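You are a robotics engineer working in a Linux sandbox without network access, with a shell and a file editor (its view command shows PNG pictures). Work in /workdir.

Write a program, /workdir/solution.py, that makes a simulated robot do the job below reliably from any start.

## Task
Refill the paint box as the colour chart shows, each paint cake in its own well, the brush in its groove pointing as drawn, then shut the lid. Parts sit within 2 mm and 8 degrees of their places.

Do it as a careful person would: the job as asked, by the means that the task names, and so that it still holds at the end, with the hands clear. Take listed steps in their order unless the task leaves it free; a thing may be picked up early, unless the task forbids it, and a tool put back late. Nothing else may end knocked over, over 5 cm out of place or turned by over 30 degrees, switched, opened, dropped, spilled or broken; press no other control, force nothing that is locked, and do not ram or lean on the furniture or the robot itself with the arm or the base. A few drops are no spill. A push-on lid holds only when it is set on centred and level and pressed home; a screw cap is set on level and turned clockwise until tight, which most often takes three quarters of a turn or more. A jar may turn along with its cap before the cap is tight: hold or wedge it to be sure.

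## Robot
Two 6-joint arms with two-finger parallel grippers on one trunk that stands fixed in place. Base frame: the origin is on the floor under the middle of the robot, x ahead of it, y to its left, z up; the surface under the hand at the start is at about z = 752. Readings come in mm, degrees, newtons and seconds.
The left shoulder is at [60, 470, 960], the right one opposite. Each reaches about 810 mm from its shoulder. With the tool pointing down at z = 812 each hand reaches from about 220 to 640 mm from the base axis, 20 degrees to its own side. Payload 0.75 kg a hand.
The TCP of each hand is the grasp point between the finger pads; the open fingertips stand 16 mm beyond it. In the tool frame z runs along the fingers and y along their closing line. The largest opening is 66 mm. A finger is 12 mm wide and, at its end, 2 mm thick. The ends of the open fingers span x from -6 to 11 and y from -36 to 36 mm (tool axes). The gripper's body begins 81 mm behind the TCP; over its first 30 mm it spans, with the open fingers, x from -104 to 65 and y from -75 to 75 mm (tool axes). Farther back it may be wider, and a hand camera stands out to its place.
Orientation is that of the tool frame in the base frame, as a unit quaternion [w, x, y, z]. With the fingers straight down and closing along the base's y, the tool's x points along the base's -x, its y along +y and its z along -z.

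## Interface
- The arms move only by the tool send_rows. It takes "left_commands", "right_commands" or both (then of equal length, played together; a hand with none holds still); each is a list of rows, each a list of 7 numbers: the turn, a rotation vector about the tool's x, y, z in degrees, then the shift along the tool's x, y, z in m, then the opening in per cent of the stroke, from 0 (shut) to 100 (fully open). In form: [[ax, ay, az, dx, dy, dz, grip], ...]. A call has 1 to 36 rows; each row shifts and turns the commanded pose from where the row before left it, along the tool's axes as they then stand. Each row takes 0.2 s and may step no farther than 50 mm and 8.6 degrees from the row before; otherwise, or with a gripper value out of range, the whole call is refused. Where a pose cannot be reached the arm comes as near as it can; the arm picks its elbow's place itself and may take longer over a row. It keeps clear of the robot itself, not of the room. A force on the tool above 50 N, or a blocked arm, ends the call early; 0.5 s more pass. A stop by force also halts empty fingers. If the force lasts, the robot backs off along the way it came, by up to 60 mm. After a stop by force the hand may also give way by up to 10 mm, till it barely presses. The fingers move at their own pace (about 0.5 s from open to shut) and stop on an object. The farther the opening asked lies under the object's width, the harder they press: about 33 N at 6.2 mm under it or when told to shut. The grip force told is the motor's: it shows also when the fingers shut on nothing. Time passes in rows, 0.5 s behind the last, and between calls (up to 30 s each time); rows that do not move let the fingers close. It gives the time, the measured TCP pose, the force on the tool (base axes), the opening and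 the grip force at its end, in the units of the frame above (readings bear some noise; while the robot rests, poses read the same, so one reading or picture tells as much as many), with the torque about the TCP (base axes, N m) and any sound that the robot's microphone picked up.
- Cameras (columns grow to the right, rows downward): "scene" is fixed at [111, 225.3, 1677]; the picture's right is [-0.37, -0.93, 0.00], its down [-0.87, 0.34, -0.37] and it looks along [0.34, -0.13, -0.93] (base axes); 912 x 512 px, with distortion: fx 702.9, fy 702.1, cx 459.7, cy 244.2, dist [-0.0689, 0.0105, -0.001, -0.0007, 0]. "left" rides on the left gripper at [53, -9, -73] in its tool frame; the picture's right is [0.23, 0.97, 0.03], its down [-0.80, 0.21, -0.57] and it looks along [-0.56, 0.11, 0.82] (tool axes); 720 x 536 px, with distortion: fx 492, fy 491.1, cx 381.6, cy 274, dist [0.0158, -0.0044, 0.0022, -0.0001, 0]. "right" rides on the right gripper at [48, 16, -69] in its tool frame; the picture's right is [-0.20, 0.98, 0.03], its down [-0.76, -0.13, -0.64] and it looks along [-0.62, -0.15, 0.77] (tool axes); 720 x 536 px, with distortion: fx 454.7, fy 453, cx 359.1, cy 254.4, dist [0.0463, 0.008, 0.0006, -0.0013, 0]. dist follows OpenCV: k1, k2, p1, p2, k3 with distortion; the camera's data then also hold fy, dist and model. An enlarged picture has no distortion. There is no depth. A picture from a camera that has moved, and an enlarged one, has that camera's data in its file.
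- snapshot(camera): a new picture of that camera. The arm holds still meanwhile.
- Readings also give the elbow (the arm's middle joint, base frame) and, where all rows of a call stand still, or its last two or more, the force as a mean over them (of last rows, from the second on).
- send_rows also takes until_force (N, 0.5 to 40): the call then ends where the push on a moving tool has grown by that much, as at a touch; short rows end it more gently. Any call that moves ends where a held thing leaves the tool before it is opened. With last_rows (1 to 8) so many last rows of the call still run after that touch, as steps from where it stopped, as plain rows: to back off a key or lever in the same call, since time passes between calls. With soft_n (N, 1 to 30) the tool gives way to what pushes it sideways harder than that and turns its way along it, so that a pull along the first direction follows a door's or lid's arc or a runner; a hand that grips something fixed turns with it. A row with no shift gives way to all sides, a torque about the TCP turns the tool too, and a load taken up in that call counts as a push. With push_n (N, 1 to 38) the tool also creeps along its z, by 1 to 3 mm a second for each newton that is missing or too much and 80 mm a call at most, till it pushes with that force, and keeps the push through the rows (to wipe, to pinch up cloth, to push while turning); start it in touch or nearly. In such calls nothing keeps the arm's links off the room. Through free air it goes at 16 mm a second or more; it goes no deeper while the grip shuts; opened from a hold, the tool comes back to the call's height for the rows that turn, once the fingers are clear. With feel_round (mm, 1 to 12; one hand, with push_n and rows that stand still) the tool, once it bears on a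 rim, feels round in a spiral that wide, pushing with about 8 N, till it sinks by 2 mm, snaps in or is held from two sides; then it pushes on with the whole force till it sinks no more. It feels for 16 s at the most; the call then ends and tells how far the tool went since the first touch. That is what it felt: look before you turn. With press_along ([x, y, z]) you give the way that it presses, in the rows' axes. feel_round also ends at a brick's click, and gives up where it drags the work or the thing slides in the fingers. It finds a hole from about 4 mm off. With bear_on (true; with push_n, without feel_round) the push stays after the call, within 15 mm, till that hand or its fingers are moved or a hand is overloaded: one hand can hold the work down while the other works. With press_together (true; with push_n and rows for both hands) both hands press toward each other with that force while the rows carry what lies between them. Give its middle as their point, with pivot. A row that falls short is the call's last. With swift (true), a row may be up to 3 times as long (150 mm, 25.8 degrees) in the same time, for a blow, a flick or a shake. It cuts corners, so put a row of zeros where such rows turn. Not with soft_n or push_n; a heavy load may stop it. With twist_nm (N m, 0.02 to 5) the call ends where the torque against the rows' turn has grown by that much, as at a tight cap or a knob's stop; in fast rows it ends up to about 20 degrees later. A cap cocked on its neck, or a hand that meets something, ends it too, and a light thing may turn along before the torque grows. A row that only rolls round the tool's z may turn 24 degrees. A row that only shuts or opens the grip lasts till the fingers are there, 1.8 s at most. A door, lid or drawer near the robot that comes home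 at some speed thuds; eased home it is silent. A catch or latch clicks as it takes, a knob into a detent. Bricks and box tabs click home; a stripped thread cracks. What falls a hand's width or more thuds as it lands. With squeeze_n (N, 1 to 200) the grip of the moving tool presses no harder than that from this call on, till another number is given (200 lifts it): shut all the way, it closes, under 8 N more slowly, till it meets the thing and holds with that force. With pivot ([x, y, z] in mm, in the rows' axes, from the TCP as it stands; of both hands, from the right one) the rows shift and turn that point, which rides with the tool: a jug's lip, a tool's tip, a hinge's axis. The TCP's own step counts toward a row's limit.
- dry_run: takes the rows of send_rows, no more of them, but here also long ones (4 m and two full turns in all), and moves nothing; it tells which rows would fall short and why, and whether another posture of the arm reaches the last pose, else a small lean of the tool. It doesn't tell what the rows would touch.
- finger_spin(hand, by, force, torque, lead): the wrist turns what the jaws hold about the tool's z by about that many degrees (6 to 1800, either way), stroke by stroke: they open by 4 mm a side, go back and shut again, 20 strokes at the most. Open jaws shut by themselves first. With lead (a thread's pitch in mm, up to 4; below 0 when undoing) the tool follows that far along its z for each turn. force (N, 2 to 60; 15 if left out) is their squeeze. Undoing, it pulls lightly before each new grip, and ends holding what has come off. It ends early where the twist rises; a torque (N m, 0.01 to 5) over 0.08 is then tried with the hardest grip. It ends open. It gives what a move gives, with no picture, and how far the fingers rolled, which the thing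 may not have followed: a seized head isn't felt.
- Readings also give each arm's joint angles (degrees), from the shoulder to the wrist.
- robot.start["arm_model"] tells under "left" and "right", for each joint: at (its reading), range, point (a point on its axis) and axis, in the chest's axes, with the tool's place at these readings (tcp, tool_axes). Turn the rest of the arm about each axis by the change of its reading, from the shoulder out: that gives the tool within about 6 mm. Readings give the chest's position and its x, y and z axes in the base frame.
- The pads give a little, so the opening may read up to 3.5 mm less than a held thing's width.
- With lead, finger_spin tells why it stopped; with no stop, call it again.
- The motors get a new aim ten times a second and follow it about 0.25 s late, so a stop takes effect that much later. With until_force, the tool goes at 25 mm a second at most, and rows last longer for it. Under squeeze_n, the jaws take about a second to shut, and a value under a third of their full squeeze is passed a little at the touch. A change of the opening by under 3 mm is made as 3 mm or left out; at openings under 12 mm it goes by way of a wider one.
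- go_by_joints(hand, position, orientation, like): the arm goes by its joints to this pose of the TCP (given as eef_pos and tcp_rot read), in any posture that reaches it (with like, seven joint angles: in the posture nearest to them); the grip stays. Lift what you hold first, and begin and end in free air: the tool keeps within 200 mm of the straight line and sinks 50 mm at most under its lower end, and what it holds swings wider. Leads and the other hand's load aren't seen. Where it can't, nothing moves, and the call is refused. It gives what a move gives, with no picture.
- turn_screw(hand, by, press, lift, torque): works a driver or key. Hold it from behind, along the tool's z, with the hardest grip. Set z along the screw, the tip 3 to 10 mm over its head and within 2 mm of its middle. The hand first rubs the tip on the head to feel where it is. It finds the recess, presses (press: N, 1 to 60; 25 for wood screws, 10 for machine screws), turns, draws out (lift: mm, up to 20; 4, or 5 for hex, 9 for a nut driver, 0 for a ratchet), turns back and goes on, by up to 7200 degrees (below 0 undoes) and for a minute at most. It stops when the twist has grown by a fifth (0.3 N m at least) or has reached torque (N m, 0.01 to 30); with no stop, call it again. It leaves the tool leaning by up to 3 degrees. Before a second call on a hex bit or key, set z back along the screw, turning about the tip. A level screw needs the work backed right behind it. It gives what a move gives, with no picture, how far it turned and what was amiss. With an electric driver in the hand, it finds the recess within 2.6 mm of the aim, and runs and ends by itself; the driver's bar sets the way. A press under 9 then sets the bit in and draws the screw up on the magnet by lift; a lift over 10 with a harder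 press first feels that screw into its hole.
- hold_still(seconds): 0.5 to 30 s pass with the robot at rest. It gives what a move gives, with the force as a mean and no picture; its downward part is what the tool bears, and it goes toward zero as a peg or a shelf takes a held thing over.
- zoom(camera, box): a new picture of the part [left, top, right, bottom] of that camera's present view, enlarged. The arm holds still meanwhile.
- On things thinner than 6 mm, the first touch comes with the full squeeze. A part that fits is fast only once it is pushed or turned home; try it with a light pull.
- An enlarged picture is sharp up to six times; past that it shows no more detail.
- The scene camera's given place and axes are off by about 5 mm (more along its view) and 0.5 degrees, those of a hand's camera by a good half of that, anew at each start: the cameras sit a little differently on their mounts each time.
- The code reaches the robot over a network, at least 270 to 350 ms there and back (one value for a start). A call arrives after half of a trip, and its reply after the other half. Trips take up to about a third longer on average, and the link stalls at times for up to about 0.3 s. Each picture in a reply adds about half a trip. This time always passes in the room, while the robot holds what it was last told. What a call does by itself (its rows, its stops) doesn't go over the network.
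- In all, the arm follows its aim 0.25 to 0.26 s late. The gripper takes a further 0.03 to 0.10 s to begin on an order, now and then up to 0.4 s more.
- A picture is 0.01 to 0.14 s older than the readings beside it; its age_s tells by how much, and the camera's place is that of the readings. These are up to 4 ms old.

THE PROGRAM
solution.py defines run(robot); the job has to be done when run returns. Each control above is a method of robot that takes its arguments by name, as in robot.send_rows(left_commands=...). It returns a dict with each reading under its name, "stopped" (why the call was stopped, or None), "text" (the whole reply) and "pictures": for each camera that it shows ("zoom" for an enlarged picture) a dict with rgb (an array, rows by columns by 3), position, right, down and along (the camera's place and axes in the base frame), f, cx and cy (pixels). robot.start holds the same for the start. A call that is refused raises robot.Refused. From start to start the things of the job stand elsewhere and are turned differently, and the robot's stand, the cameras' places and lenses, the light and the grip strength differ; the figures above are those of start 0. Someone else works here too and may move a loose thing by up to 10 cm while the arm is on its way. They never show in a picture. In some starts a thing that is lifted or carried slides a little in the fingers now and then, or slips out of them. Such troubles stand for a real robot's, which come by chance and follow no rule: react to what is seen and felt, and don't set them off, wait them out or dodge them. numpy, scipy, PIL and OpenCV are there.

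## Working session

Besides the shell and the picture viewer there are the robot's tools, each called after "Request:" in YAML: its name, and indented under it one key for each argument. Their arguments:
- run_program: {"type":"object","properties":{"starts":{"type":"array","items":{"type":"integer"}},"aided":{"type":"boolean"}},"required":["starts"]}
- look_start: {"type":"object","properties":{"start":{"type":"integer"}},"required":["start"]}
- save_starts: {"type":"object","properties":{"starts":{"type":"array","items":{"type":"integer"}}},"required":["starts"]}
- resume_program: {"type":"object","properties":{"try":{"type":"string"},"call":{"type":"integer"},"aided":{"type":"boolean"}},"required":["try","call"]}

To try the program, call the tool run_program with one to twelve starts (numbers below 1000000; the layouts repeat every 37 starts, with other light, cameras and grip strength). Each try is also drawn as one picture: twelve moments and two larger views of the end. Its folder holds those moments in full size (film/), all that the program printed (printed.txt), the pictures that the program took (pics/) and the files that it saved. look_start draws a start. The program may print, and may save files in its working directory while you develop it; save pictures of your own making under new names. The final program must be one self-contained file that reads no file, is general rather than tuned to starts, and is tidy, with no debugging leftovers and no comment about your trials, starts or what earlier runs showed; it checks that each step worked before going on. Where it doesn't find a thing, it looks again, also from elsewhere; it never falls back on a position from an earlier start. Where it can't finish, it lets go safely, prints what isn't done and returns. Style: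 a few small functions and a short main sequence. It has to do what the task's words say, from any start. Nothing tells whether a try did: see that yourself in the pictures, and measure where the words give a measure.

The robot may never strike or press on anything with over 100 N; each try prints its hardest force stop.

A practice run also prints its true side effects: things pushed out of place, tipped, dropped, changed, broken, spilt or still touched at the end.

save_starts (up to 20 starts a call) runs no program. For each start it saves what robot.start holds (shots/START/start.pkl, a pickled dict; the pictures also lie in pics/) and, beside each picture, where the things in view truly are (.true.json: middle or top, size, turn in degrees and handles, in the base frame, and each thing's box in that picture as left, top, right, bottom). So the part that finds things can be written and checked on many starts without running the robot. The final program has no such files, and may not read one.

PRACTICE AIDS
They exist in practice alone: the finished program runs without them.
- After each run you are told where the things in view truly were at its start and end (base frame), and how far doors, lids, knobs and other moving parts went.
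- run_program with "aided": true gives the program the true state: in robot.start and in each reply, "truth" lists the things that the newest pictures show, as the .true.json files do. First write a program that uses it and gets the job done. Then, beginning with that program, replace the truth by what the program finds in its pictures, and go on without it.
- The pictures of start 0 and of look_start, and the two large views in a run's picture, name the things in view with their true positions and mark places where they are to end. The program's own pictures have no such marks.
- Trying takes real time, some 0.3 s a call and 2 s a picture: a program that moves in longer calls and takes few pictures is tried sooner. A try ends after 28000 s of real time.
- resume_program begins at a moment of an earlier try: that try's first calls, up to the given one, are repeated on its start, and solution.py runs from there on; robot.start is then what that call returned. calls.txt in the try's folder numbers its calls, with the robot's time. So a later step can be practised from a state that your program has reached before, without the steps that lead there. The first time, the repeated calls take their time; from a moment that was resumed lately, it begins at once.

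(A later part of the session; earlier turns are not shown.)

```bash
cd /workdir && sed -n 1290,1740p solution.py
```

```text
def new_finds(scene, parts, pictures, wary):
    """The poses and colours of things like these parts that lie where no part is known to be, one by one."""
    kind, doubts, taken = parts[0], 0, [body(part, part.pose) for part in scene.loose()]
    for place in likely_places(scene, parts, pictures):
        picture = close_up(scene, place, pictures) if doubts < 14 and clearance(taken, place[:3, 3]) > 4 else None
        if picture is not None:
            pose, matched, _ = search_part(scene, kind, picture, place)
            likely = matched > 0.3 and clearance(taken, pose[:3, 3]) > 2 and looks_right(parts, picture, pose)
            if likely and (not wary or confirmed(scene, parts, picture.arm, pose)):
                taken.append(body(kind, pose))
                yield pose, colour_of(kind, picture, pose)
            else:
                doubts += 1


def find_parts(scene, parts, pictures, wary=False):
    """Find those of some parts of one kind whose places are unknown, and tell by their colours which is which.

    Once all have been seen, a part keeps its name, unless one like it turns up and it has left its place.
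    """
    all_seen = all(part.looks is not None for part in parts)
    unnamed = [part for part in parts if part.pose is None or not all_seen]
    found = [(part.pose, part.looks) for part in unnamed if part.pose is not None]
    for pose, colour in new_finds(scene, unnamed, pictures, wary):
        found.append((pose, colour))
        best = min(mismatch(part, colour) for part in unnamed)
        alike = [part for part in parts if part not in unnamed and mismatch(part, colour) < best]
        unnamed += [part for part in alike if not confirmed(scene, [part], nearest_arm(scene, part.pose[:3, 3]), part.pose)]
        if len(found) == len(unnamed):
            break
    if found:
        for part in unnamed:
            part.pose = None
        for row, column in zip(*linear_sum_assignment([[mismatch(part, colour) ** 2 for part in unnamed] for _, colour in found])):
            unnamed[column].pose, unnamed[column].looks = found[row]


def search(scene, parts):
    """Look for the missing ones of some parts of one kind: round where they were last, behind the lid, then all over the table."""
    ground = levelled(scene.chart)
    near = [apply(inv(ground), part.last_seen)[:2] for part in parts if part.pose is None and part.last_seen is not None]
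    for spots in ([np.clip(spot + (side, 0), (-300, -250), (330, -130)) for spot in near for side in (-50, 50)],
                  grid((330, 190, 50, -90, -230), (-120, -250))):
        pictures = []
        for spot in spots if any(part.pose is None for part in parts) else []:
            pictures += scan(scene, nearest_arm(scene, apply(ground, (*spot, 0))), [spot])
        if pictures:
            for behind in (75, 100):
                close_up(scene, scene.box @ shift(0, behind, -10), pictures)
            find_parts(scene, parts, pictures, wary=True)


def search_tray(scene, part):
    """Where in the box's frame a part has fallen on the tray; None if it does not show there."""
    likeness, seen = [], []
    for picture in views(scene, nearest_arm(scene, scene.box[:3, 3]), scene.box[:3, 3], (220,) * 4):
        if follow_box(scene, picture):
            likeness.append(tray_likeness(scene, part, picture))
            seen.append((picture, scene.box))
    score, place = spot_on_tray(scene, part, np.nanmean(likeness, axis=0)) if seen else (0, None)
    if score < 0.06:
        return None
    return max((place @ turn(Z * flip) @ shift(-part.handle) for flip in (0, np.pi)),
               key=lambda pose: sum(fit_part(part, picture, box @ pose, 6)[1] for picture, box in seen))


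# ---------------------------------------------------------------- handling

SQUEEZE = 25  # newtons
GAP = 2.4  # how far over the tray a part is lined up with its place


def track(scene, part, picture, span, depth):
    """Bring a lying part's pose up to date."""
    part.pose[2, 3] = scene.table + picture.arm.floor + part.size[2] / 2
    pose, matched, missed = fit_lying(part, picture, part.pose, span, depth)
    clear = stands_out(part, picture, pose)
    if matched < max(0.15, (0.5 - 0.3 * clear) * missed) or clear < 0.08:
        raise Trouble(f"{part.name} is not where it was")
    part.pose = pose


def feel_table(scene, part, arm, grasp):
    """Set the open fingers down on the table on either side of a part, and note its height."""
    for _ in range(2):
        travel(scene, arm, shift(z=14 - part.bare) @ part.pose @ grasp)
        track(scene, part, arm.look(), 5, 0.3)
        arm.lower(shift(z=4.5 - part.bare) @ part.pose @ grasp, inv(grasp), np.array([2, 2, 3]))
        arm.press()
        felt = arm.fingertips()[:, 2].min() - scene.table - 0.4
        if felt < arm.floor + 4.5:
            arm.floor = felt
            return
    raise Trouble(f"the fingers did not get down beside {part.name}")


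def on_its_side(part, arm):
    """Whether the shut fingers have a cake by its flat faces."""
    return isinstance(part, Cake) and abs(arm.width - part.size[2] + 0.5) < 1.8


def take(scene, part, way, regrips):
    """Pick a part up; returns whether as much of it is left bare below the fingertips as it needs to go into the box."""
    arm, grasp, box = way.arm, inv(part.pose) @ way.pose @ way.hold, scene.box
    arm.opening = max(way.opening, 40)
    hover(scene, arm, part.pose @ grasp)
    picture, arm.opening = arm.look(), way.opening
    track(scene, part, picture, 9, 1)
    if follow_box(scene, picture) and norm((scene.box - box)[:2, 3]) > 12:
        raise Trouble("the paint box has moved")
    scene.box = box
    feel_table(scene, part, arm, grasp)
    for attempt in range(7):
        track(scene, part, arm.look(), 4, 0.1)
        if part.bare:
            arm.lower(part.pose @ grasp, inv(grasp), np.array([1.6, 1.6, 0.75]))
            if (arm.pose - part.pose @ grasp)[2, 3] > 1.5:
                continue
        arm.grip(0, squeeze_n=SQUEEZE)
        held = shift(*(inv(arm.pose) @ part.pose - inv(way.hold))[:3, 3] * [1, 0, 1]) @ inv(way.hold)
        if abs(arm.width - way.span + 0.5) > 2:
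            if on_its_side(part, arm):
                arm.hold(held, body(part, held))
            break
        neat = not part.bare or (abs((way.hold @ held)[:3, 3]) < (2.5, 2.5, 0.9)).all()
        if neat or attempt >= regrips:
            arm.hold(held, body(part, held))
            arm.lift(30)
            arm.held = in_hand(part, arm.look(), held)
            return neat
        part.pose, grasp = levelled(arm.pose @ held), inv(levelled(arm.pose @ inv(way.hold))) @ arm.pose
        arm.grip(way.opening)
    raise Trouble(f"{part.name} was not gripped")


def in_hand(part, picture, held):
    """Where a part sits between the fingers."""
    picture = part.shown(picture)
    picture.hide_fingers()
    pose, along = picture.tool @ held, np.round(unit(held[0, :3] * [1, 1, 0]))
    edges = outline(part, picture, pose)
    slid = picture.slide(pose, edges, np.outer(np.arange(-2.1, 2.2, 0.3), np.r_[0, 0, 0, along]))
    fitted = picture.fit(slid, edges, (1.0, 0.8, 0.6), (0.2, 0.2, 1, 0.7, 0.7, 0.05), signed=False, tolerance=1.0)[0]
    return inv(picture.tool) @ fitted


def sight_box(scene, arm):
    """A new picture that shows the box about where it was."""
    picture, before = arm.look(), scene.box
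    if not follow_box(scene, picture) or norm((scene.box - before)[:3, 3]) > 12:
        raise Trouble("the paint box has moved")
    return picture


def sight_seat(scene, part, arm, seat, trust=0.3):
    """How far the camera shows a held part from a pose in the box, in the box's axes."""
    picture = sight_box(scene, arm)
    slip = error_of(inv(arm.held) @ in_hand(part, picture, arm.held))
    arm.held = arm.held @ shift(*trust * slip[:3])
    miss = error_of(inv(scene.box @ shift(*seat[:3, 3])) @ picture.tool @ arm.held @ inv(turn(rotation_of(seat))))
    return miss


def over_tray(scene, arm):
    return apply(inv(scene.box), arm.fingertips())[:, 2].min()


def insert(scene, part, arm, seat):
    """Lower a part into its place until the fingertips stand on the tray."""
    seat = shift(z=GAP - body(part, seat).corners[:, 2].min()) @ seat
    hover(scene, arm, scene.box @ seat @ inv(arm.held))
    sight_seat(scene, part, arm, seat)
    travel(scene, arm, shift(z=9) @ scene.box @ seat @ inv(arm.held))
    sight_seat(scene, part, arm, seat)
    box = scene.box
    for attempt in range(10):
        if norm((scene.box - box)[:2, 3]) > 7:
            break
        start = shift(*-arm.drift) @ seat
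        arm.lower(scene.box @ start @ inv(arm.held), arm.held @ inv(turn(rotation_of(seat))), part.play)
        if (abs(sight_seat(scene, part, arm, start)[[0, 1, 5]]) < np.r_[part.play[:2] + 0.15, 1.2] * 1.1**attempt).all():
            arm.press()
            miss = sight_seat(scene, part, arm, seat, trust=0)
            arm.drift = np.clip(arm.drift + 0.35 * miss[:2], -1.8, 1.8)
            height = over_tray(scene, arm)
            if min(height, miss[2] + GAP + part.bare + 0.3) < 1.2 and (abs(miss[:2]) < part.slack).all():
                return
    arm.drift = np.zeros(2)
    raise Trouble(f"{part.name} could not be lined up")


def touch_again(arm, pose, opening):
    arm.grip(opening)
    arm.lower(shift(z=7) @ pose, play=np.array([3, 1.2, 3]))
    arm.press()


def feel_flush(scene, part, arm, pose, held):
    """Feel with the shut fingers that a part lies flush with the tray; take hold of it again if it sticks out."""
    touch_again(arm, pose, 0)
    height = over_tray(scene, arm)
    if abs(height) > 2.0:
        arm.lift(14)
        touch_again(arm, pose, part.size[:2].min() + 8)
        arm.grip(0)
        if arm.width > 2 or height < -4:
            arm.hold(held, body(part, held))
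            raise Trouble(f"{part.name} did not sink into its place")


def seen_in_groove(scene, brush, picture):
    if not follow_box(scene, picture):
        return False
    seat = scene.box @ shift(z=-GROOVE_DEPTH) @ brush.seat
    pose, matched, _ = fit_part(brush, picture, seat, 6, 0.3)
    return matched > 0.15 and (abs(error_of(inv(seat) @ pose)[[1, 5]]) < (2, 2.5)).all()


def leave_seated(scene, part, arm):
    """Let go of a part and make sure that it has sunk into its place: the brush by sight, as a touch may shift it."""
    pose, held = arm.pose, arm.held
    arm.release(arm.width + 5)
    arm.lift(14)
    if isinstance(part, Cake) or not seen_in_groove(scene, part, arm.look()):
        feel_flush(scene, part, arm, pose, held)
    part.done = True
    if isinstance(part, Cake):
        scene.well_colours[part.well] = 0.9 * part.colour
    arm.lift(30)
    arm.opening = OPEN


def put_down(scene, part, way):
    arm, goal = way.arm, shift(z=way.arm.floor) @ way.pose @ inv(way.arm.held)
    travel(scene, arm, shift(z=25) @ goal)
    arm.lower(shift(z=5) @ goal)
    arm.press()
    part.pose, topples = levelled(arm.pose @ arm.held), on_its_side(part, arm)
    arm.release(arm.width + 12)
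    if topples:  # it leans on the lower finger, which has to be drawn out from under it
        part.pose, part.last_seen = None, part.pose[:3, 3]
        arm.move(shift(*-20 * unit(arm.pose[:2, 2]), 5) @ arm.pose, speed=0.2)
    arm.lift(30)
    arm.opening = OPEN


def make_room(scene, cost_in):
    """Slide the box with the fingertips on its tray, if that makes the next step less awkward or brings the box back."""
    find_box(scene, nearest_arm(scene, scene.box[:3, 3]))
    slide = plan_room(scene, cost_in)
    if slide is None:
        return
    cost, arm, pose = plan_press(scene, scene.box[:3, 3], slide)
    if cost < np.inf:
        arm.opening = 0
        travel(scene, arm, shift(z=20) @ pose)
        arm.lower(shift(z=4) @ pose)
        arm.press()
        arm.push(slide=slide)
        arm.lift(30)
        scene.box = shift(*slide) @ scene.box
        find_box(scene, arm)


def nudge(scene, part, arm, pose, slide):
    """Push a part out of a tight spot with the shut fingertips; it then has to be looked for anew."""
    beside, arm.opening = inv(part.pose) @ pose, OPEN
    with contextlib.suppress(Trouble):
        hover(scene, arm, pose)
        track(scene, part, arm.look(), 9, 1)
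        pose, arm.opening = part.pose @ beside, 0
        travel(scene, arm, shift(z=20) @ pose)
        arm.lower(pose, play=np.array([2, 2, 1]))
        arm.move(shift(*slide) @ pose, speed=0.08)
        arm.lift(30)
    part.pose, part.last_seen, arm.opening = None, part.pose[:3, 3] + slide, OPEN


def rise(scene, arm):
    """Draw the fingers straight up, clear of the box's tray and of what lies on the table."""
    arm.lift(max(5, scene.table + 50 - arm.fingertips()[:, 2].min()))


def let_go(scene, arm):
    """Set down whatever is still held right below the hand."""
    if arm.held is not None and arm.width > 2:
        arm.move(shift(z=min(0, scene.table + 35 - arm.fingertips()[:, 2].min())) @ arm.pose, speed=0.4)
        arm.press()
    arm.release(arm.width + 8)
    rise(scene, arm)


def recover(scene, part, way):
    """After a mishap: put a part that is still held back on the table, or else count it as missing."""
    arm = way.arm
    for _ in range(3):
        if arm.held is not None and arm.width > 2:
            with contextlib.suppress(Trouble):
                rise(scene, arm)
                find_box(scene, arm)
                return put_down(scene, part, plan_rest(scene, part, way.kind, on_its_side(part, arm)))
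    part.pose, part.last_seen = None, arm.pose[:3, 3]
    let_go(scene, arm)
    arm.opening = OPEN
    find_box(scene, nearest_arm(scene, scene.box[:3, 3]))


def carry(scene, part):
    """Take a part to its place in the box, or to a spot from which that is easier."""
    cost, taking, putting, home = plan_carry(scene, part)
    if cost + strayed(scene) > 12:
        make_room(scene, lambda moved: sum(map(least_cost, takes_and_puts(moved, part))))
        cost, taking, putting, home = plan_carry(scene, part)
    if cost > 12 and (plan := plan_nudge(scene, part)):
        return nudge(scene, part, *plan)
    if cost == np.inf:
        return
    seat = inv(scene.box) @ putting.pose
    try:
        if take(scene, part, taking, 3 if home else 0) and home:
            insert(scene, part, taking.arm, seat)
            leave_seated(scene, part, taking.arm)
        else:
            put_down(scene, part, plan_rest(scene, part, taking.kind) if home else putting)
    except Trouble as trouble:
        print(f"Trying again: {trouble}")
        recover(scene, part, taking)


def pinch_on_tray(scene, part, way):
    """Shut the fingers just over the tray, or over its rim where they would catch on that, and hold what is between them."""
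    arm, grasp = way.arm, inv(scene.box) @ way.pose @ way.hold
    tips = apply(grasp, fingertips(way.opening))
    inside = Block(np.eye(4), *np.array(INSIDE_RIM) * scene.scale).distances(tips).max() < 0
    grasp, arm.opening = shift(z=(0.8 if inside else 4) - tips[:, 2].min()) @ grasp, way.opening
    hover(scene, arm, scene.box @ grasp)
    for height in (25, 12, 0):
        sight_box(scene, arm)
        arm.lower(shift(z=height) @ scene.box @ grasp, play=np.array([2, 2, 0.6]) + height)
    arm.grip(0, squeeze_n=SQUEEZE)
    arm.hold(inv(way.hold), body(part, inv(way.hold)))


def retrieve(scene, part, place):
    """Put a part that lies at a place in the box back on the table, unless it has sunk into its own place."""
    at_home = norm(apply(place - part.seat, X * part.handle)[:2]) < 7
    way = min(ways_to_hold(scene, part, scene.box @ place, LEANS, part.skews).values(), key=lambda way: way.cost)
    if way.cost < np.inf:
        with contextlib.suppress(Trouble):
            pinch_on_tray(scene, part, way)
            if at_home and way.arm.width < 2:
                return leave_seated(scene, part, way.arm)
        recover(scene, part, way)


def regain(scene, parts):
    """Look for missing parts on the box's tray and on the table; at last, feel whether a cake is in its well."""
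    missing = [part for part in parts if part.pose is None]
    for part in missing:
        if (place := search_tray(scene, part)) is not None:
            retrieve(scene, part, place)
    search(scene, [part for part in parts if not part.done])
    for part in missing:
        if isinstance(part, Cake) and part.pose is None and not part.done:
            retrieve(scene, part, part.seat)


def fill(scene, parts):
    """Bring parts of one kind into the box, the nearest first."""
    tries = collections.Counter()
    while todo := [part for part in parts if not part.done and tries[part] < 6]:
        if any(part.pose is None for part in todo):
            regain(scene, [part for part in parts if not part.done])
            tries.update(3 * [part for part in todo if part.pose is None])
        else:
            part = min(todo, key=lambda part: (tries[part] // 2, norm((part.pose - scene.box)[:3, 3])))
            tries[part] += 1
            carry(scene, part)


def lower_lid(scene):
    """Lead the lid down between the open fingers, and look whether it is down."""
    for _ in range(4):
        make_room(scene, lambda moved: plan_sweep(moved)[0])
        box, (cost, arm, poses) = scene.box, plan_sweep(scene)
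        if cost == np.inf or (inv(levelled(scene.chart)) @ box)[1, 3] < TABLE_EDGE + 30:
            continue
        arm.opening = SWEEP_OPENING
        travel(scene, arm, shift(z=45) @ poses[0])
        follow_box(scene, arm.look())
        if norm((scene.box - box)[:2, 3]) < 8:
            arm.lower(poses[0])
            arm.drive([arm.solve(pose) for pose in poses])
            arm.lift(60)
            if find_lid(scene, arm):
                scene.lid = 0.0
                return
    raise Trouble("the lid could not be lowered")


def shut_lid(scene):
    """Lower the lid, then press on it behind its catch, harder step by step, until it has clicked."""
    before = scene.clicks()
    lower_lid(scene)
    for distance in (75, 79, 82):
        _, arm, pose = plan_press(scene, apply(scene.lid_frame(0), np.array([0, distance, -5.7]) * scene.scale))
        arm.opening = 0
        travel(scene, arm, shift(z=30) @ pose)
        arm.lower(shift(z=7) @ pose, play=np.array([2.5, 2.5, 4]))
        with contextlib.suppress(Trouble):
            arm.press()
            for force in range(8, 39, 6):
                if scene.clicks() == before:
                    arm.push_harder(force, 6)
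        arm.lift(40)
        arm.opening = OPEN
        if find_lid(scene, arm) and scene.clicks() > before:
            return
    raise Trouble("the lid did not click shut")


def withdraw(scene):
    """Leave the hands empty and clear of the table."""
    for _ in range(3):
        with contextlib.suppress(Trouble):
            if scene.busy is not None:
                if scene.busy.held is not None:
                    let_go(scene, scene.busy)
                park(scene, scene.busy)


def run(robot):
    scene = Scene(robot)
    try:
        survey(scene)
        cakes, brush = scene.parts[:-1], scene.parts[-1:]
        find_parts(scene, brush, scene.pictures)
        find_parts(scene, cakes, scene.pictures)
        for parts in (cakes, cakes, brush, brush):  # the second round takes up what the first has left
            fill(scene, parts)
        if not all(part.done for part in scene.parts):
            raise Trouble("the lid stays open without " + ", ".join(part.name for part in scene.parts if not part.done))
        shut_lid(scene)
    except (Trouble, robot.Refused) as trouble:
        print(f"Not done: {trouble}")
    withdraw(scene)
```

Request:
run_program:
  starts: [488,489,490,491,492,493,494,495,496,497,498,499]

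```text
start 488: the program ran to its end; ended at 1434 s after 697 calls; force stops 0; side effects: none; picture: runs/070_start488/film.png
truly, at the start (base frame, mm): watercolour paint box middle [305.0, 38.0, 763.0], turned 81.0 degrees; light green paint cake middle [270.0, -204.0, 758.0], turned 171.0 degrees; white paint cake middle [349.0, -255.0, 758.0], turned 62.0 degrees; dark green paint cake middle [299.0, -289.0, 758.0], turned -117.0 degrees; ochre paint cake middle [229.0, -157.0, 758.0], turned 166.0 degrees; scarlet paint cake middle [232.0, -92.0, 758.0], turned -170.0 degrees; light brown paint cake middle [323.0, -71.0, 758.0], turned 17.0 degrees; crimson paint cake middle [302.0, -229.0, 758.0], turned -24.0 degrees; dark brown paint cake middle [338.0, -146.0, 758.0], turned -162.0 degrees; bright blue paint cake middle [276.0, -70.0, 758.0], turned 170.0 degrees; black paint cake middle [287.0, -126.0, 758.0], turned 177.0 degrees; dark blue paint cake middle [349.0, -209.0, 758.0], turned -115.0 degrees; pocket paintbrush middle [376.0, 319.0, 757.0], turned 105.0 degrees; paint box lid middle [380.0, 26.0, 811.0], turned to 122.0 degrees (shut 0.0, open 122.0); colour chart middle [512.0, 27.0, 890.0], turned -98.0 degrees; sponge middle [484.0, -393.0, 772.0]
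truly, at the end (base frame, mm): watercolour paint box middle [316.0, 36.0, 763.0], turned 82.0 degrees; rinsing bowl middle [432.0, -587.0, 786.0], turned -116.0 degrees; sponge middle [484.0, -393.0, 772.0]; bauble card middle [559.0, 425.0, 755.0], turned -108.0 degrees; round paintbrush middle [651.0, -453.0, 842.0], turned -135.0 degrees; fine paintbrush middle [645.0, -426.0, 837.0], turned 102.0 degrees; measuring jug middle [620.0, -617.0, 827.0], turned -46.0 degrees; thick wash brush middle [672.0, -436.0, 845.0], turned -16.0 degrees; brush jar middle [655.0, -437.0, 805.0], turned -151.0 degrees; plain gift card middle [610.0, 548.0, 755.0], turned -103.0 degrees; flowered water mug middle [630.0, -279.0, 807.0], turned -117.0 degrees
truly, parts that move: paint box lid turns from 0 (shut) to 122 (open) degrees: 122 at the start, -0 to 122 on the way, -0 at the end

start 489: the program ran to its end; ended at 1435 s after 738 calls; force stops 0; side effects: none; picture: runs/070_start489/film.png
truly, at the start (base frame, mm): watercolour paint box middle [442.0, 174.0, 753.0], turned -67.0 degrees; light green paint cake middle [388.0, -167.0, 747.0], turned 1.0 degrees; white paint cake middle [333.0, -107.0, 747.0], turned -168.0 degrees; dark green paint cake middle [401.0, -105.0, 747.0], turned -13.0 degrees; yellow paint cake middle [326.0, 9.0, 747.0], turned -11.0 degrees; ochre paint cake middle [483.0, -41.0, 747.0], turned 164.0 degrees; scarlet paint cake middle [434.0, -154.0, 747.0], turned -11.0 degrees; light brown paint cake middle [361.0, -9.0, 747.0], turned -162.0 degrees; crimson paint cake middle [448.0, 55.0, 747.0], turned 166.0 degrees; dark brown paint cake middle [389.0, -62.0, 747.0], turned -106.0 degrees; bright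 blue paint cake middle [323.0, -49.0, 747.0], turned 61.0 degrees; black paint cake middle [479.0, -147.0, 747.0], turned -60.0 degrees; dark blue paint cake middle [449.0, -77.0, 747.0], turned -73.0 degrees; pocket paintbrush middle [500.0, 284.0, 746.0], turned -30.0 degrees; paint box lid middle [372.0, 145.0, 800.0], turned to 122.0 degrees (shut 0.0, open 122.0); colour chart middle [624.0, 133.0, 879.0], turned -98.0 degrees
truly, at the end (base frame, mm): watercolour paint box middle [446.0, 183.0, 753.0], turned -68.0 degrees; rinsing bowl middle [603.0, -450.0, 775.0], turned -64.0 degrees; paint box lid middle [449.0, 184.0, 766.0], turned to -0.0 degrees (shut 0.0, open 122.0)
truly, parts that move: paint box lid turns from 0 (shut) to 122 (open) degrees: 122 at the start, -0 to 122 on the way, -0 at the end

start 490: the program ran to its end; ended at 1973 s after 973 calls; force stops 0; side effects: none; picture: runs/070_start490/film.png
truly, at the start (base frame, mm): watercolour paint box middle [373.0, 112.0, 751.0], turned -39.0 degrees; light green paint cake middle [278.0, -164.0, 746.0], turned 93.0 degrees; white paint cake middle [326.0, -135.0, 746.0], turned 142.0 degrees; dark green paint cake middle [475.0, -153.0, 746.0], turned -84.0 degrees; yellow paint cake middle [351.0, -155.0, 746.0], turned -52.0 degrees; ochre paint cake middle [371.0, -114.0, 746.0], turned -113.0 degrees; scarlet paint cake middle [436.0, -225.0, 746.0], turned -143.0 degrees; light brown paint cake middle [304.0, -206.0, 746.0], turned 18.0 degrees; crimson paint cake middle [396.0, -29.0, 746.0], turned -150.0 degrees; dark brown paint cake middle [390.0, -175.0, 746.0], turned 4.0 degrees; bright blue paint cake middle [280.0, -45.0, 746.0],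 turned 118.0 degrees; black paint cake middle [348.0, -211.0, 746.0], turned -129.0 degrees; dark blue paint cake middle [315.0, -90.0, 746.0], turned -86.0 degrees; pocket paintbrush middle [318.0, 320.0, 745.0], turned -80.0 degrees; paint box lid middle [325.0, 53.0, 799.0], turned to 122.0 degrees (shut 0.0, open 122.0); sponge middle [593.0, -325.0, 760.0]
truly, at the end (base frame, mm): watercolour paint box middle [362.0, 117.0, 751.0], turned -37.0 degrees; rinsing bowl middle [578.0, -533.0, 773.0], turned -103.0 degrees; bauble card middle [595.0, 494.0, 743.0], turned -102.0 degrees; sponge middle [593.0, -325.0, 760.0]; plain gift card middle [601.0, 618.0, 743.0], turned -97.0 degrees; paint box lid middle [364.0, 119.0, 765.0], turned to -0.0 degrees (shut 0.0, open 122.0)
truly, parts that move: paint box lid turns from 0 (shut) to 122 (open) degrees: 122 at the start, -0 to 122 on the way, -0 at the end
Trying again: paint cake 6 could not be lined up

start 491: the program ran to its end; ended at 1831 s after 945 calls; force stops 0; side effects: cake black on the floor; pocket brush on the floor; picture: runs/070_start491/film.png
truly, at the start (base frame, mm): watercolour paint box middle [539.0, 110.0, 757.0], turned -114.0 degrees; light green paint cake middle [492.0, -142.0, 752.0], turned 54.0 degrees; white paint cake middle [377.0, -154.0, 752.0], turned 12.0 degrees; dark green paint cake middle [431.0, -56.0, 752.0], turned 174.0 degrees; yellow paint cake middle [495.0, -99.0, 752.0], turned 24.0 degrees; ochre paint cake middle [517.0, -207.0, 752.0], turned -59.0 degrees; scarlet paint cake middle [471.0, -41.0, 752.0], turned 152.0 degrees; light brown paint cake middle [360.0, -207.0, 752.0], turned 174.0 degrees; crimson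 paint cake middle [469.0, -218.0, 752.0], turned -107.0 degrees; dark brown paint cake middle [447.0, -114.0, 752.0], turned 88.0 degrees; bright blue paint cake middle [518.0, -44.0, 752.0], turned 104.0 degrees; black paint cake middle [415.0, -213.0, 752.0], turned 45.0 degrees; dark blue paint cake middle [516.0, -281.0, 752.0], turned -86.0 degrees; pocket paintbrush middle [537.0, 235.0, 751.0], turned 147.0 degrees; paint box lid middle [472.0, 139.0, 803.0], turned to 122.0 degrees (shut 0.0, open 122.0); colour chart middle [694.0, 30.0, 884.0], turned -103.0 degrees
truly, at the end (base frame, mm): 
truly, parts that move: paint box lid turns from 0 (shut) to 122 (open) degrees: 122 at the start, 122 to 122 on the way, 122 at the end
Not done: the paint box was not found

start 492: the program ran to its end; ended at 1463 s after 776 calls; force stops 0; side effects: none; picture: runs/070_start492/film.png
truly, at the start (base frame, mm): watercolour paint box middle [371.0, 220.0, 763.0], turned 106.0 degrees; light green paint cake middle [492.0, -56.0, 757.0], turned -114.0 degrees; white paint cake middle [445.0, -104.0, 757.0], turned -24.0 degrees; dark green paint cake middle [380.0, 25.0, 757.0], turned -8.0 degrees; yellow paint cake middle [377.0, -52.0, 757.0], turned 110.0 degrees; ochre paint cake middle [330.0, 55.0, 757.0], turned -144.0 degrees; scarlet paint cake middle [459.0, 87.0, 757.0], turned 126.0 degrees; light brown paint cake middle [476.0, 44.0, 757.0], turned 94.0 degrees; crimson paint cake middle [344.0, -95.0, 757.0], turned 178.0 degrees; dark brown paint cake middle [452.0, -13.0, 757.0], turned 114.0 degrees; bright blue paint cake middle [414.0, -77.0, 757.0], turned 37.0 degrees; black paint cake middle [383.0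, 109.0, 757.0], turned 79.0 degrees; dark blue paint cake middle [421.0, 41.0, 757.0], turned -25.0 degrees; pocket paintbrush middle [375.0, 368.0, 756.0], turned -149.0 degrees; paint box lid middle [448.0, 243.0, 813.0], turned to 122.0 degrees (shut 0.0, open 122.0); colour chart middle [582.0, 254.0, 888.0], turned -84.0 degrees
truly, at the end (base frame, mm): watercolour paint box middle [378.0, 215.0, 763.0], turned 106.0 degrees; paint box lid middle [375.0, 215.0, 777.0], turned to -0.0 degrees (shut 0.0, open 122.0); colour chart middle [582.0, 254.0, 888.0], turned -84.0 degrees; bauble card middle [561.0, 647.0, 754.0], turned -72.0 degrees
truly, parts that move: paint box lid turns from 0 (shut) to 122 (open) degrees: 122 at the start, -0 to 122 on the way, -0 at the end

start 493: the program ran to its end; ended at 1732 s after 856 calls; force stops 0; side effects: none; picture: runs/070_start493/film.png
truly, at the start (base frame, mm): watercolour paint box middle [483.0, 65.0, 758.0], turned 43.0 degrees; light green paint cake middle [546.0, -97.0, 753.0], turned 169.0 degrees; white paint cake middle [374.0, -227.0, 753.0], turned -145.0 degrees; dark green paint cake middle [410.0, -114.0, 753.0], turned -62.0 degrees; yellow paint cake middle [434.0, -147.0, 753.0], turned 89.0 degrees; ochre paint cake middle [496.0, -73.0, 753.0], turned 121.0 degrees; scarlet paint cake middle [531.0, -129.0, 753.0], turned 73.0 degrees; light brown paint cake middle [425.0, -24.0, 753.0], turned -21.0 degrees; crimson paint cake middle [475.0, -263.0, 753.0], turned 85.0 degrees; dark brown paint cake middle [511.0, -280.0, 753.0], turned -4.0 degrees; bright blue paint cake middle [376.0, -174.0, 753.0], turned -158.0 degrees; black paint cake middle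 [511.0, -220.0, 753.0], turned 48.0 degrees; dark blue paint cake middle [482.0, -118.0, 753.0], turned 175.0 degrees; pocket paintbrush middle [461.0, 221.0, 752.0], turned 60.0 degrees; paint box lid middle [531.0, 13.0, 802.0], turned to 122.0 degrees (shut 0.0, open 122.0); sponge middle [636.0, -379.0, 767.0]
truly, at the end (base frame, mm): watercolour paint box middle [487.0, 62.0, 758.0], turned 43.0 degrees; rinsing bowl middle [571.0, -514.0, 781.0], turned -63.0 degrees; sponge middle [636.0, -379.0, 767.0]
truly, parts that move: paint box lid turns from 0 (shut) to 122 (open) degrees: 122 at the start, -0 to 122 on the way, -0 at the end
Trying again: paint cake 2 is not where it was

start 494: the program ran to its end; ended at 1363 s after 697 calls; force stops 0; side effects: none; picture: runs/070_start494/film.png
truly, at the start (base frame, mm): watercolour paint box middle [388.0, 144.0, 762.0], turned -159.0 degrees; light green paint cake middle [504.0, -155.0, 757.0], turned 10.0 degrees; white paint cake middle [453.0, 37.0, 757.0], turned 92.0 degrees; dark green paint cake middle [379.0, -228.0, 757.0], turned 81.0 degrees; yellow paint cake middle [342.0, -97.0, 757.0], turned 163.0 degrees; ochre paint cake middle [371.0, -59.0, 757.0], turned 33.0 degrees; scarlet paint cake middle [372.0, 9.0, 757.0], turned -59.0 degrees; light brown paint cake middle [332.0, 24.0, 757.0], turned 156.0 degrees; crimson paint cake middle [377.0, -154.0, 757.0], turned -149.0 degrees; dark brown paint cake middle [468.0, -137.0, 757.0], turned 178.0 degrees; bright blue paint cake middle [496.0, -93.0, 757.0], turned 48.0 degrees; black paint cake middle [422.0, -164.0, 757.0], turned -158.0 degrees; dark blue paint cake middle [334.0, -46.0, 757.0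], turned 17.0 degrees; pocket paintbrush middle [407.0, 357.0, 755.0], turned 32.0 degrees; paint box lid middle [363.0, 210.0, 806.0], turned to 122.0 degrees (shut 0.0, open 122.0); colour chart middle [591.0, 146.0, 888.0], turned -87.0 degrees
truly, at the end (base frame, mm): watercolour paint box middle [389.0, 140.0, 762.0], turned -161.0 degrees; rinsing bowl middle [604.0, -465.0, 785.0], turned -89.0 degrees; bauble card middle [593.0, 547.0, 754.0], turned -79.0 degrees; paint box lid middle [390.0, 138.0, 774.0], turned to -0.0 degrees (shut 0.0, open 122.0); felt pen middle [632.0, 394.0, 761.0], turned -89.0 degrees; pencil middle [649.0, 442.0, 758.0], turned -12.0 degrees; plain gift card middle [582.0, 669.0, 754.0], turned -91.0 degrees
truly, parts that move: paint box lid turns from 0 (shut) to 122 (open) degrees: 122 at the start, -0 to 122 on the way, -0 at the end

start 495: the program ran to its end; ended at 3034 s after 1461 calls; force stops 0; side effects: none; picture: runs/070_start495/film.png
truly, at the start (base frame, mm): watercolour paint box middle [516.0, 85.0, 766.0], turned 78.0 degrees; light green paint cake middle [377.0, -222.0, 761.0], turned -42.0 degrees; white paint cake middle [530.0, -113.0, 761.0], turned 124.0 degrees; dark green paint cake middle [431.0, -65.0, 761.0], turned 32.0 degrees; yellow paint cake middle [410.0, -132.0, 761.0], turned 39.0 degrees; ochre paint cake middle [464.0, -133.0, 761.0], turned -167.0 degrees; scarlet paint cake middle [482.0, -93.0, 761.0], turned 61.0 degrees; light brown paint cake middle [485.0, -175.0, 761.0], turned 162.0 degrees; crimson paint cake middle [534.0, -262.0, 761.0], turned -99.0 degrees; dark brown paint cake middle [442.0, -226.0, 761.0], turned 90.0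 degrees; bright blue paint cake middle [559.0, -55.0, 761.0], turned -151.0 degrees; black paint cake middle [472.0, -40.0, 761.0], turned 90.0 degrees; dark blue paint cake middle [422.0, -185.0, 761.0], turned 3.0 degrees; pocket paintbrush middle [627.0, 265.0, 760.0], turned -165.0 degrees; paint box lid middle [589.0, 70.0, 812.0], turned to 122.0 degrees (shut 0.0, open 122.0)
truly, at the end (base frame, mm): watercolour paint box middle [543.0, 65.0, 766.0], turned 78.0 degrees; light green paint cake middle [542.0, 118.0, 768.0], turned 79.0 degrees; white paint cake middle [573.0, 111.0, 768.0], turned -102.0 degrees; dark green paint cake middle [538.0, 97.0, 768.0], turned 78.0 degrees; yellow paint cake middle [570.0, 91.0, 768.0], turned 78.0 degrees; ochre paint cake middle [534.0, 77.0, 768.0], turned -102.0 degrees; scarlet paint cake middle [564.0, 71.0, 768.0], turned 78.0 degrees; light brown paint cake middle [529.0, 58.0, 768.0], turned -102.0 degrees; crimson paint cake middle [561.0, 51.0, 768.0], turned 79.0 degrees; dark brown paint cake middle [442.0, -226.0, 761.0], turned 90.0 degrees; bright blue paint cake middle [557.0, 31.0, 768.0], turned -102.0 degrees; black paint cake middle [482.0, -11.0, 761.0], turned 23.0 degrees; dark blue paint cake middle [552.0, 11.0, 768.0], turned 78.0 degrees; pocket paintbrush middle [511.0, 73.0, 771.0], turned 78.0 degrees; sponge middle [582.0, -403.0, 775.0]; rinsing bowl middle [579.0, -602.0, 785.0], turned -129.0 degrees
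truly, parts that move: paint box lid turns from 0 (shut) to 122 (open) degrees: 122 at the start, 122 to 122 on the way, 122 at the end
Trying again: paint cake 12 is not where it was
Trying again: paint cake 11 is not where it was
Trying again: the fingers did not get down beside paint cake 11
Trying again: the fingers did not get down beside paint cake 12
Trying again: the fingers did not get down beside paint cake 12
Trying again: the fingers did not get down beside paint cake 11
Trying again: the fingers did not get down beside paint cake 11
Trying again: the fingers did not get down beside paint cake 12
Trying again: the fingers did not get down beside paint cake 12
Trying again: the fingers did not get down beside paint cake 11
Trying again: the fingers did not get down beside paint cake 11
Trying again: the fingers did not get down beside paint cake 12
Trying again: the fingers did not get down beside paint cake 12
Trying again: the fingers did not get down beside paint cake 11
Trying again: the fingers did not get down beside paint cake 11
Trying again: the fingers did not get down beside paint cake 12
Trying again: the fingers did not get down beside paint cake 12
Trying again: the fingers did not get down beside paint cake 11
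Trying again: the fingers did not get down beside paint cake 11
Trying again: the fingers did not get down beside paint cake 12
Trying again: the fingers did not get down beside paint cake 12
Trying again: the fingers did not get down beside paint cake 11
Trying again: the fingers did not get down beside paint cake 11
Not done: the lid stays open without paint cake 11, paint cake 12

start 496: the program ran to its end; ended at 1171 s after 625 calls; force stops 0; side effects: none; picture: runs/070_start496/film.png
truly, at the start (base frame, mm): watercolour paint box middle [331.0, 146.0, 748.0], turned 147.0 degrees; light green paint cake middle [341.0, -88.0, 744.0], turned -128.0 degrees; white paint cake middle [360.0, -182.0, 744.0], turned 52.0 degrees; dark green paint cake middle [326.0, -201.0, 744.0], turned -166.0 degrees; yellow paint cake middle [229.0, -57.0, 744.0], turned -108.0 degrees; ochre paint cake middle [304.0, -163.0, 744.0], turned 160.0 degrees; scarlet paint cake middle [316.0, -47.0, 744.0], turned -12.0 degrees; light brown paint cake middle [261.0, 8.0, 744.0], turned -14.0 degrees; crimson paint cake middle [342.0, -122.0, 744.0], turned 62.0 degrees; dark brown paint cake middle [383.0, -27.0, 744.0], turned -18.0 degrees; bright blue paint cake middle [236.0, 65.0, 744.0], turned -137.0 degrees; black paint cake middle [296.0, 18.0, 744.0], turned -2.0 degrees; dark blue paint cake middle [341.0, 14.0, 744.0], turned -22.0 degrees; pocket paintbrush middle [266.0, 357.0, 742.0], turned 82.0 degrees; paint box lid middle [369.0, 205.0, 792.0], turned to 122.0 degrees (shut 0.0, open 122.0); colour chart middle [515.0, 129.0, 875.0], turned -96.0 degrees
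truly, at the end (base frame, mm): watercolour paint box middle [332.0, 149.0, 748.0], turned 148.0 degrees; rinsing bowl middle [480.0, -499.0, 772.0], turned -114.0 degrees; sponge middle [522.0, -364.0, 758.0]; bauble card middle [570.0, 528.0, 741.0], turned -131.0 degrees; paint box lid middle [331.0, 147.0, 761.0], turned to -0.0 degrees (shut 0.0, open 122.0); pencil middle [617.0, 395.0, 745.0], turned -3.0 degrees; rubber stamp middle [664.0, 478.0, 779.0], turned -108.0 degrees; plain gift card middle [594.0, 654.0, 741.0], turned -101.0 degrees; colour chart middle [515.0, 129.0, 875.0], turned -96.0 degrees
truly, parts that move: paint box lid turns from 0 (shut) to 122 (open) degrees: 122 at the start, -0 to 122 on the way, -0 at the end

start 497: the program ran to its end; ended at 672 s after 348 calls; force stops 0; side effects: none; picture: runs/070_start497/film.png
truly, at the start (base frame, mm): watercolour paint box middle [432.0, 39.0, 767.0], turned -178.0 degrees; light green paint cake middle [374.0, -145.0, 761.0], turned 133.0 degrees; white paint cake middle [384.0, -71.0, 761.0], turned -116.0 degrees; dark green paint cake middle [439.0, -256.0, 761.0], turned 59.0 degrees; yellow paint cake middle [347.0, -103.0, 761.0], turned -121.0 degrees; ochre paint cake middle [382.0, -257.0, 761.0], turned 85.0 degrees; scarlet paint cake middle [431.0, -205.0, 761.0], turned -22.0 degrees; light brown paint cake middle [321.0, -149.0, 761.0], turned -62.0 degrees; crimson paint cake middle [387.0, -184.0, 761.0], turned 131.0 degrees; dark brown paint cake middle [428.0, -163.0, 761.0], turned 106.0 degrees; bright blue paint cake middle [451.0, -51.0, 761.0], turned 40.0 degrees; black paint cake middle [437.0, -90.0, 761.0], turned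 83.0 degrees; dark blue paint cake middle [484.0, -225.0, 761.0], turned 18.0 degrees; pocket paintbrush middle [480.0, 246.0, 760.0], turned 155.0 degrees; paint box lid middle [429.0, 115.0, 814.0], turned to 122.0 degrees (shut 0.0, open 122.0); sponge middle [605.0, -361.0, 775.0]
truly, at the end (base frame, mm): watercolour paint box middle [436.0, 46.0, 767.0], turned -178.0 degrees; light green paint cake middle [385.0, 32.0, 769.0], turned -178.0 degrees; white paint cake middle [384.0, 64.0, 769.0], turned 3.0 degrees; dark green paint cake middle [439.0, -256.0, 761.0], turned 59.0 degrees; yellow paint cake middle [404.0, 65.0, 769.0], turned -178.0 degrees; ochre paint cake middle [382.0, -257.0, 761.0], turned 85.0 degrees; scarlet paint cake middle [431.0, -205.0, 761.0], turned -22.0 degrees; light brown paint cake middle [321.0, -149.0, 761.0], turned -62.0 degrees; crimson paint cake middle [387.0, -184.0, 761.0], turned 131.0 degrees; dark brown paint cake middle [325.0, -203.0, 761.0], turned 100.0 degrees; bright blue paint cake middle [466.0, 67.0, 769.0], turned -177.0 degrees; black paint cake middle [488.0, 36.0, 769.0], turned -178.0 degrees; dark blue paint cake middle [484.0, -225.0, 761.0], turned 18.0 degrees; pocket paintbrush middle [480.0, 246.0, 760.0], turned 155.0 degrees; sponge middle [605.0, -361.0, 775.0]; paint box lid middle [433.0, 121.0, 814.0], turned to 122.0 degrees (shut 0.0, open 122.0)
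truly, parts that move: paint box lid turns from 0 (shut) to 122 (open) degrees: 122 at the start, 122 to 122 on the way, 122 at the end
Trying again: paint cake 11 did not sink into its place
Not done: the right arm was stopped: it found no way there; nothing moved

start 498: the program ran to its end; ended at 1607 s after 812 calls; force stops 0; side effects: none; picture: runs/070_start498/film.png
truly, at the start (base frame, mm): watercolour paint box middle [442.0, 141.0, 764.0], turned -103.0 degrees; light green paint cake middle [446.0, 17.0, 758.0], turned -26.0 degrees; white paint cake middle [410.0, -76.0, 758.0], turned 117.0 degrees; dark green paint cake middle [450.0, -156.0, 758.0], turned 75.0 degrees; yellow paint cake middle [402.0, -16.0, 758.0], turned -14.0 degrees; ochre paint cake middle [318.0, -182.0, 758.0], turned 16.0 degrees; scarlet paint cake middle [469.0, -39.0, 758.0], turned 129.0 degrees; light brown paint cake middle [369.0, -18.0, 758.0], turned 159.0 degrees; crimson paint cake middle [457.0, -91.0, 758.0], turned 37.0 degrees; dark brown paint cake middle [333.0, -133.0, 758.0], turned -20.0 degrees; bright blue paint cake middle [499.0, 17.0, 758.0], turned -72.0 degrees; black paint cake middle [397.0, 33.0, 758.0], turned -162.0 degrees; dark blue paint cake middle [344.0, -64.0, 758.0], turned 112.0 degrees; pocket paintbrush middle [521.0, 339.0, 757.0], turned 88.0 degrees; paint box lid middle [363.0, 158.0, 814.0], turned to 122.0 degrees (shut 0.0, open 122.0); colour chart middle [638.0, 135.0, 890.0], turned -99.0 degrees
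truly, at the end (base frame, mm): watercolour paint box middle [452.0, 138.0, 764.0], turned -106.0 degrees; rinsing bowl middle [530.0, -490.0, 785.0], turned -85.0 degrees; sponge middle [572.0, -271.0, 772.0]; paint box lid middle [454.0, 137.0, 778.0], turned to -0.0 degrees (shut 0.0, open 122.0)
truly, parts that move: paint box lid turns from 0 (shut) to 122 (open) degrees: 122 at the start, -0 to 122 on the way, -0 at the end
Trying again: paint cake 10 is not where it was

start 499: the program ran to its end; ended at 1493 s after 765 calls; force stops 0; side effects: none; picture: runs/070_start499/film.png
truly, at the start (base frame, mm): watercolour paint box middle [432.0, 256.0, 758.0], turned 136.0 degrees; light green paint cake middle [464.0, -92.0, 753.0], turned -170.0 degrees; white paint cake middle [414.0, 18.0, 753.0], turned -166.0 degrees; dark green paint cake middle [509.0, 85.0, 753.0], turned -13.0 degrees; yellow paint cake middle [363.0, -19.0, 753.0], turned -39.0 degrees; ochre paint cake middle [409.0, -93.0, 753.0], turned -98.0 degrees; scarlet paint cake middle [521.0, -7.0, 753.0], turned -148.0 degrees; light brown paint cake middle [385.0, 65.0, 753.0], turned 77.0 degrees; crimson paint cake middle [345.0, -104.0, 753.0], turned 0.0 degrees; dark brown paint cake middle [445.0, -61.0, 753.0], turned 99.0 degrees; bright blue paint cake middle [468.0, 63.0, 753.0], turned -11.0 degrees; black paint cake middle [358.0, 106.0, 753.0], turned -122.0 degrees; dark blue paint cake middle [353.0, 33.0, 753.0], turned -47.0 degrees; pocket paintbrush middle [421.0, 400.0, 752.0], turned 7.0 degrees; paint box lid middle [481.0, 306.0, 802.0], turned to 122.0 degrees (shut 0.0, open 122.0); colour chart middle [633.0, 213.0, 885.0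], turned -92.0 degrees
truly, at the end (base frame, mm): watercolour paint box middle [436.0, 257.0, 758.0], turned 134.0 degrees; paint box lid middle [435.0, 255.0, 770.0], turned to -0.0 degrees (shut 0.0, open 122.0); rinsing bowl middle [614.0, -372.0, 782.0], turned -98.0 degrees; bauble card middle [620.0, 619.0, 750.0], turned -93.0 degrees
truly, parts that move: paint box lid turns from 0 (shut) to 122 (open) degrees: 122 at the start, -0 to 122 on the way, -0 at the end
```

View /workdir/runs/070_start491/film.png

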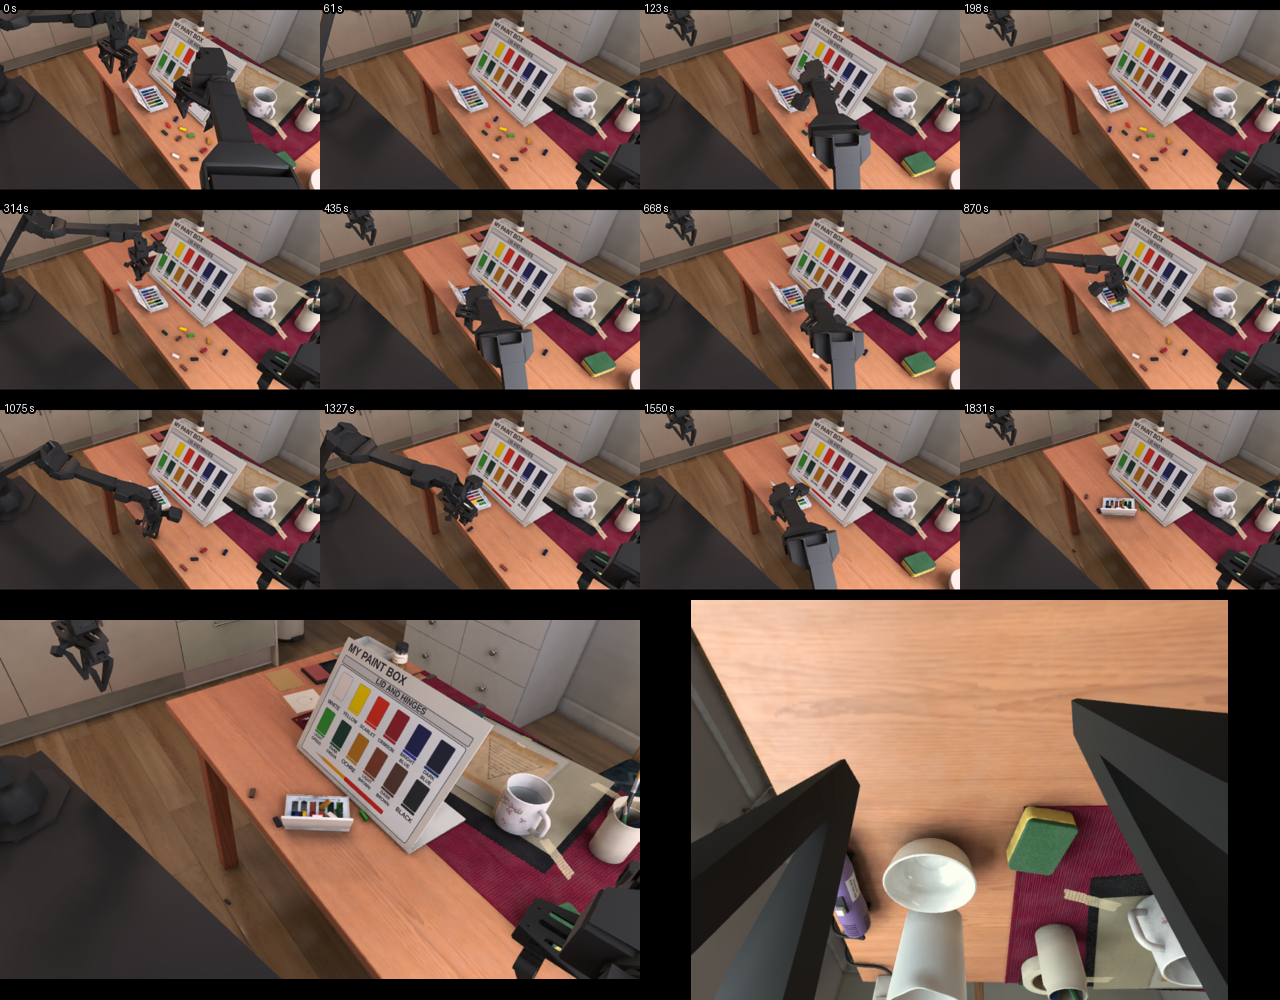

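```bash
cd /workdir && ls runs/070_start491 && ls runs/070_start491/pics | tail -30 && ls runs/070_start491/film && tail -5 runs/070_start491/calls.txt | cut -c1-300; ls dev | head -150; df -h . | tail -1
```

```text
calls.txt
film
film.png
pics
printed.txt
solution.py
925_left.json
925_left.png
937_left.json
937_left.png
939_left.json
939_left.png
942_left.json
942_left.png
947_left.json
947_left.png
957_left.json
957_left.png
959_left.json
959_left.png
963_left.json
963_left.png
968_left.json
968_left.png
970_left.json
970_left.png
972_left.json
972_left.png
984_left.json
984_left.png
990_left.json
990_left.png
992_left.json
992_left.png
997_left.json
997_left.png
00_0s.png
01_61s.png
02_123s.png
03_198s.png
04_314s.png
05_435s.png
06_668s.png
07_870s.png
08_1075s.png
09_1327s.png
10_1550s.png
11_1831s.png
941 1821.7 s send_rows
942 1822.0 s snapshot
943 1826.2 s send_rows
944 1826.5 s snapshot
945 1831.2 s send_rows
__pycache__
boxfit.py
build.py
cam.py
costs.py
crop.py
dbg.py
drops.py
drv_behind.py
drv_brush.py
drv_drag.py
drv_drops.py
drv_full.py
drv_full021.py
drv_groove.py
drv_lid.py
drv_lodged.py
drv_rescue.py
drv_second.py
drv_side.py
drv_side2.py
drv_stuck.py
ed.py
events.py
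h.py
kin.py
off.py
plot.py
rec.py
resc.sh
run.py
solution_043.py
solution_046.py
solution_052.py
solution_057.py
solution_058.py
solution_063.py
solution_070.py
src_021
src_025
src_027
src_032
src_036
src_037
src_041
src_043
src_046
src_052
src_057
src_063
src_070
summ.py
vbrush.py
verify.py
vis.py
vis2.py
vrel.py
/dev/vda        252G  5.4G   76G   7% /
```

Request:
save_starts:
  starts: [488,489,490,491,492,493,494,495,496,497,498,499]

```text
shots/488: start.pkl, pics/000_scene.true.json, pics/000_right.true.json, pics/000_left.true.json
shots/489: start.pkl, pics/000_scene.true.json, pics/000_right.true.json, pics/000_left.true.json
shots/490: start.pkl, pics/000_scene.true.json, pics/000_right.true.json, pics/000_left.true.json
shots/491: start.pkl, pics/000_scene.true.json, pics/000_right.true.json, pics/000_left.true.json
shots/492: start.pkl, pics/000_scene.true.json, pics/000_right.true.json, pics/000_left.true.json
shots/493: start.pkl, pics/000_scene.true.json, pics/000_right.true.json, pics/000_left.true.json
shots/494: start.pkl, pics/000_scene.true.json, pics/000_right.true.json, pics/000_left.true.json
shots/495: start.pkl, pics/000_scene.true.json, pics/000_right.true.json, pics/000_left.true.json
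shots/496: start.pkl, pics/000_scene.true.json, pics/000_right.true.json, pics/000_left.true.json
shots/497: start.pkl, pics/000_scene.true.json, pics/000_right.true.json, pics/000_left.true.json
shots/498: start.pkl, pics/000_scene.true.json, pics/000_right.true.json, pics/000_left.true.json
shots/499: start.pkl, pics/000_scene.true.json, pics/000_right.true.json, pics/000_left.true.json
```

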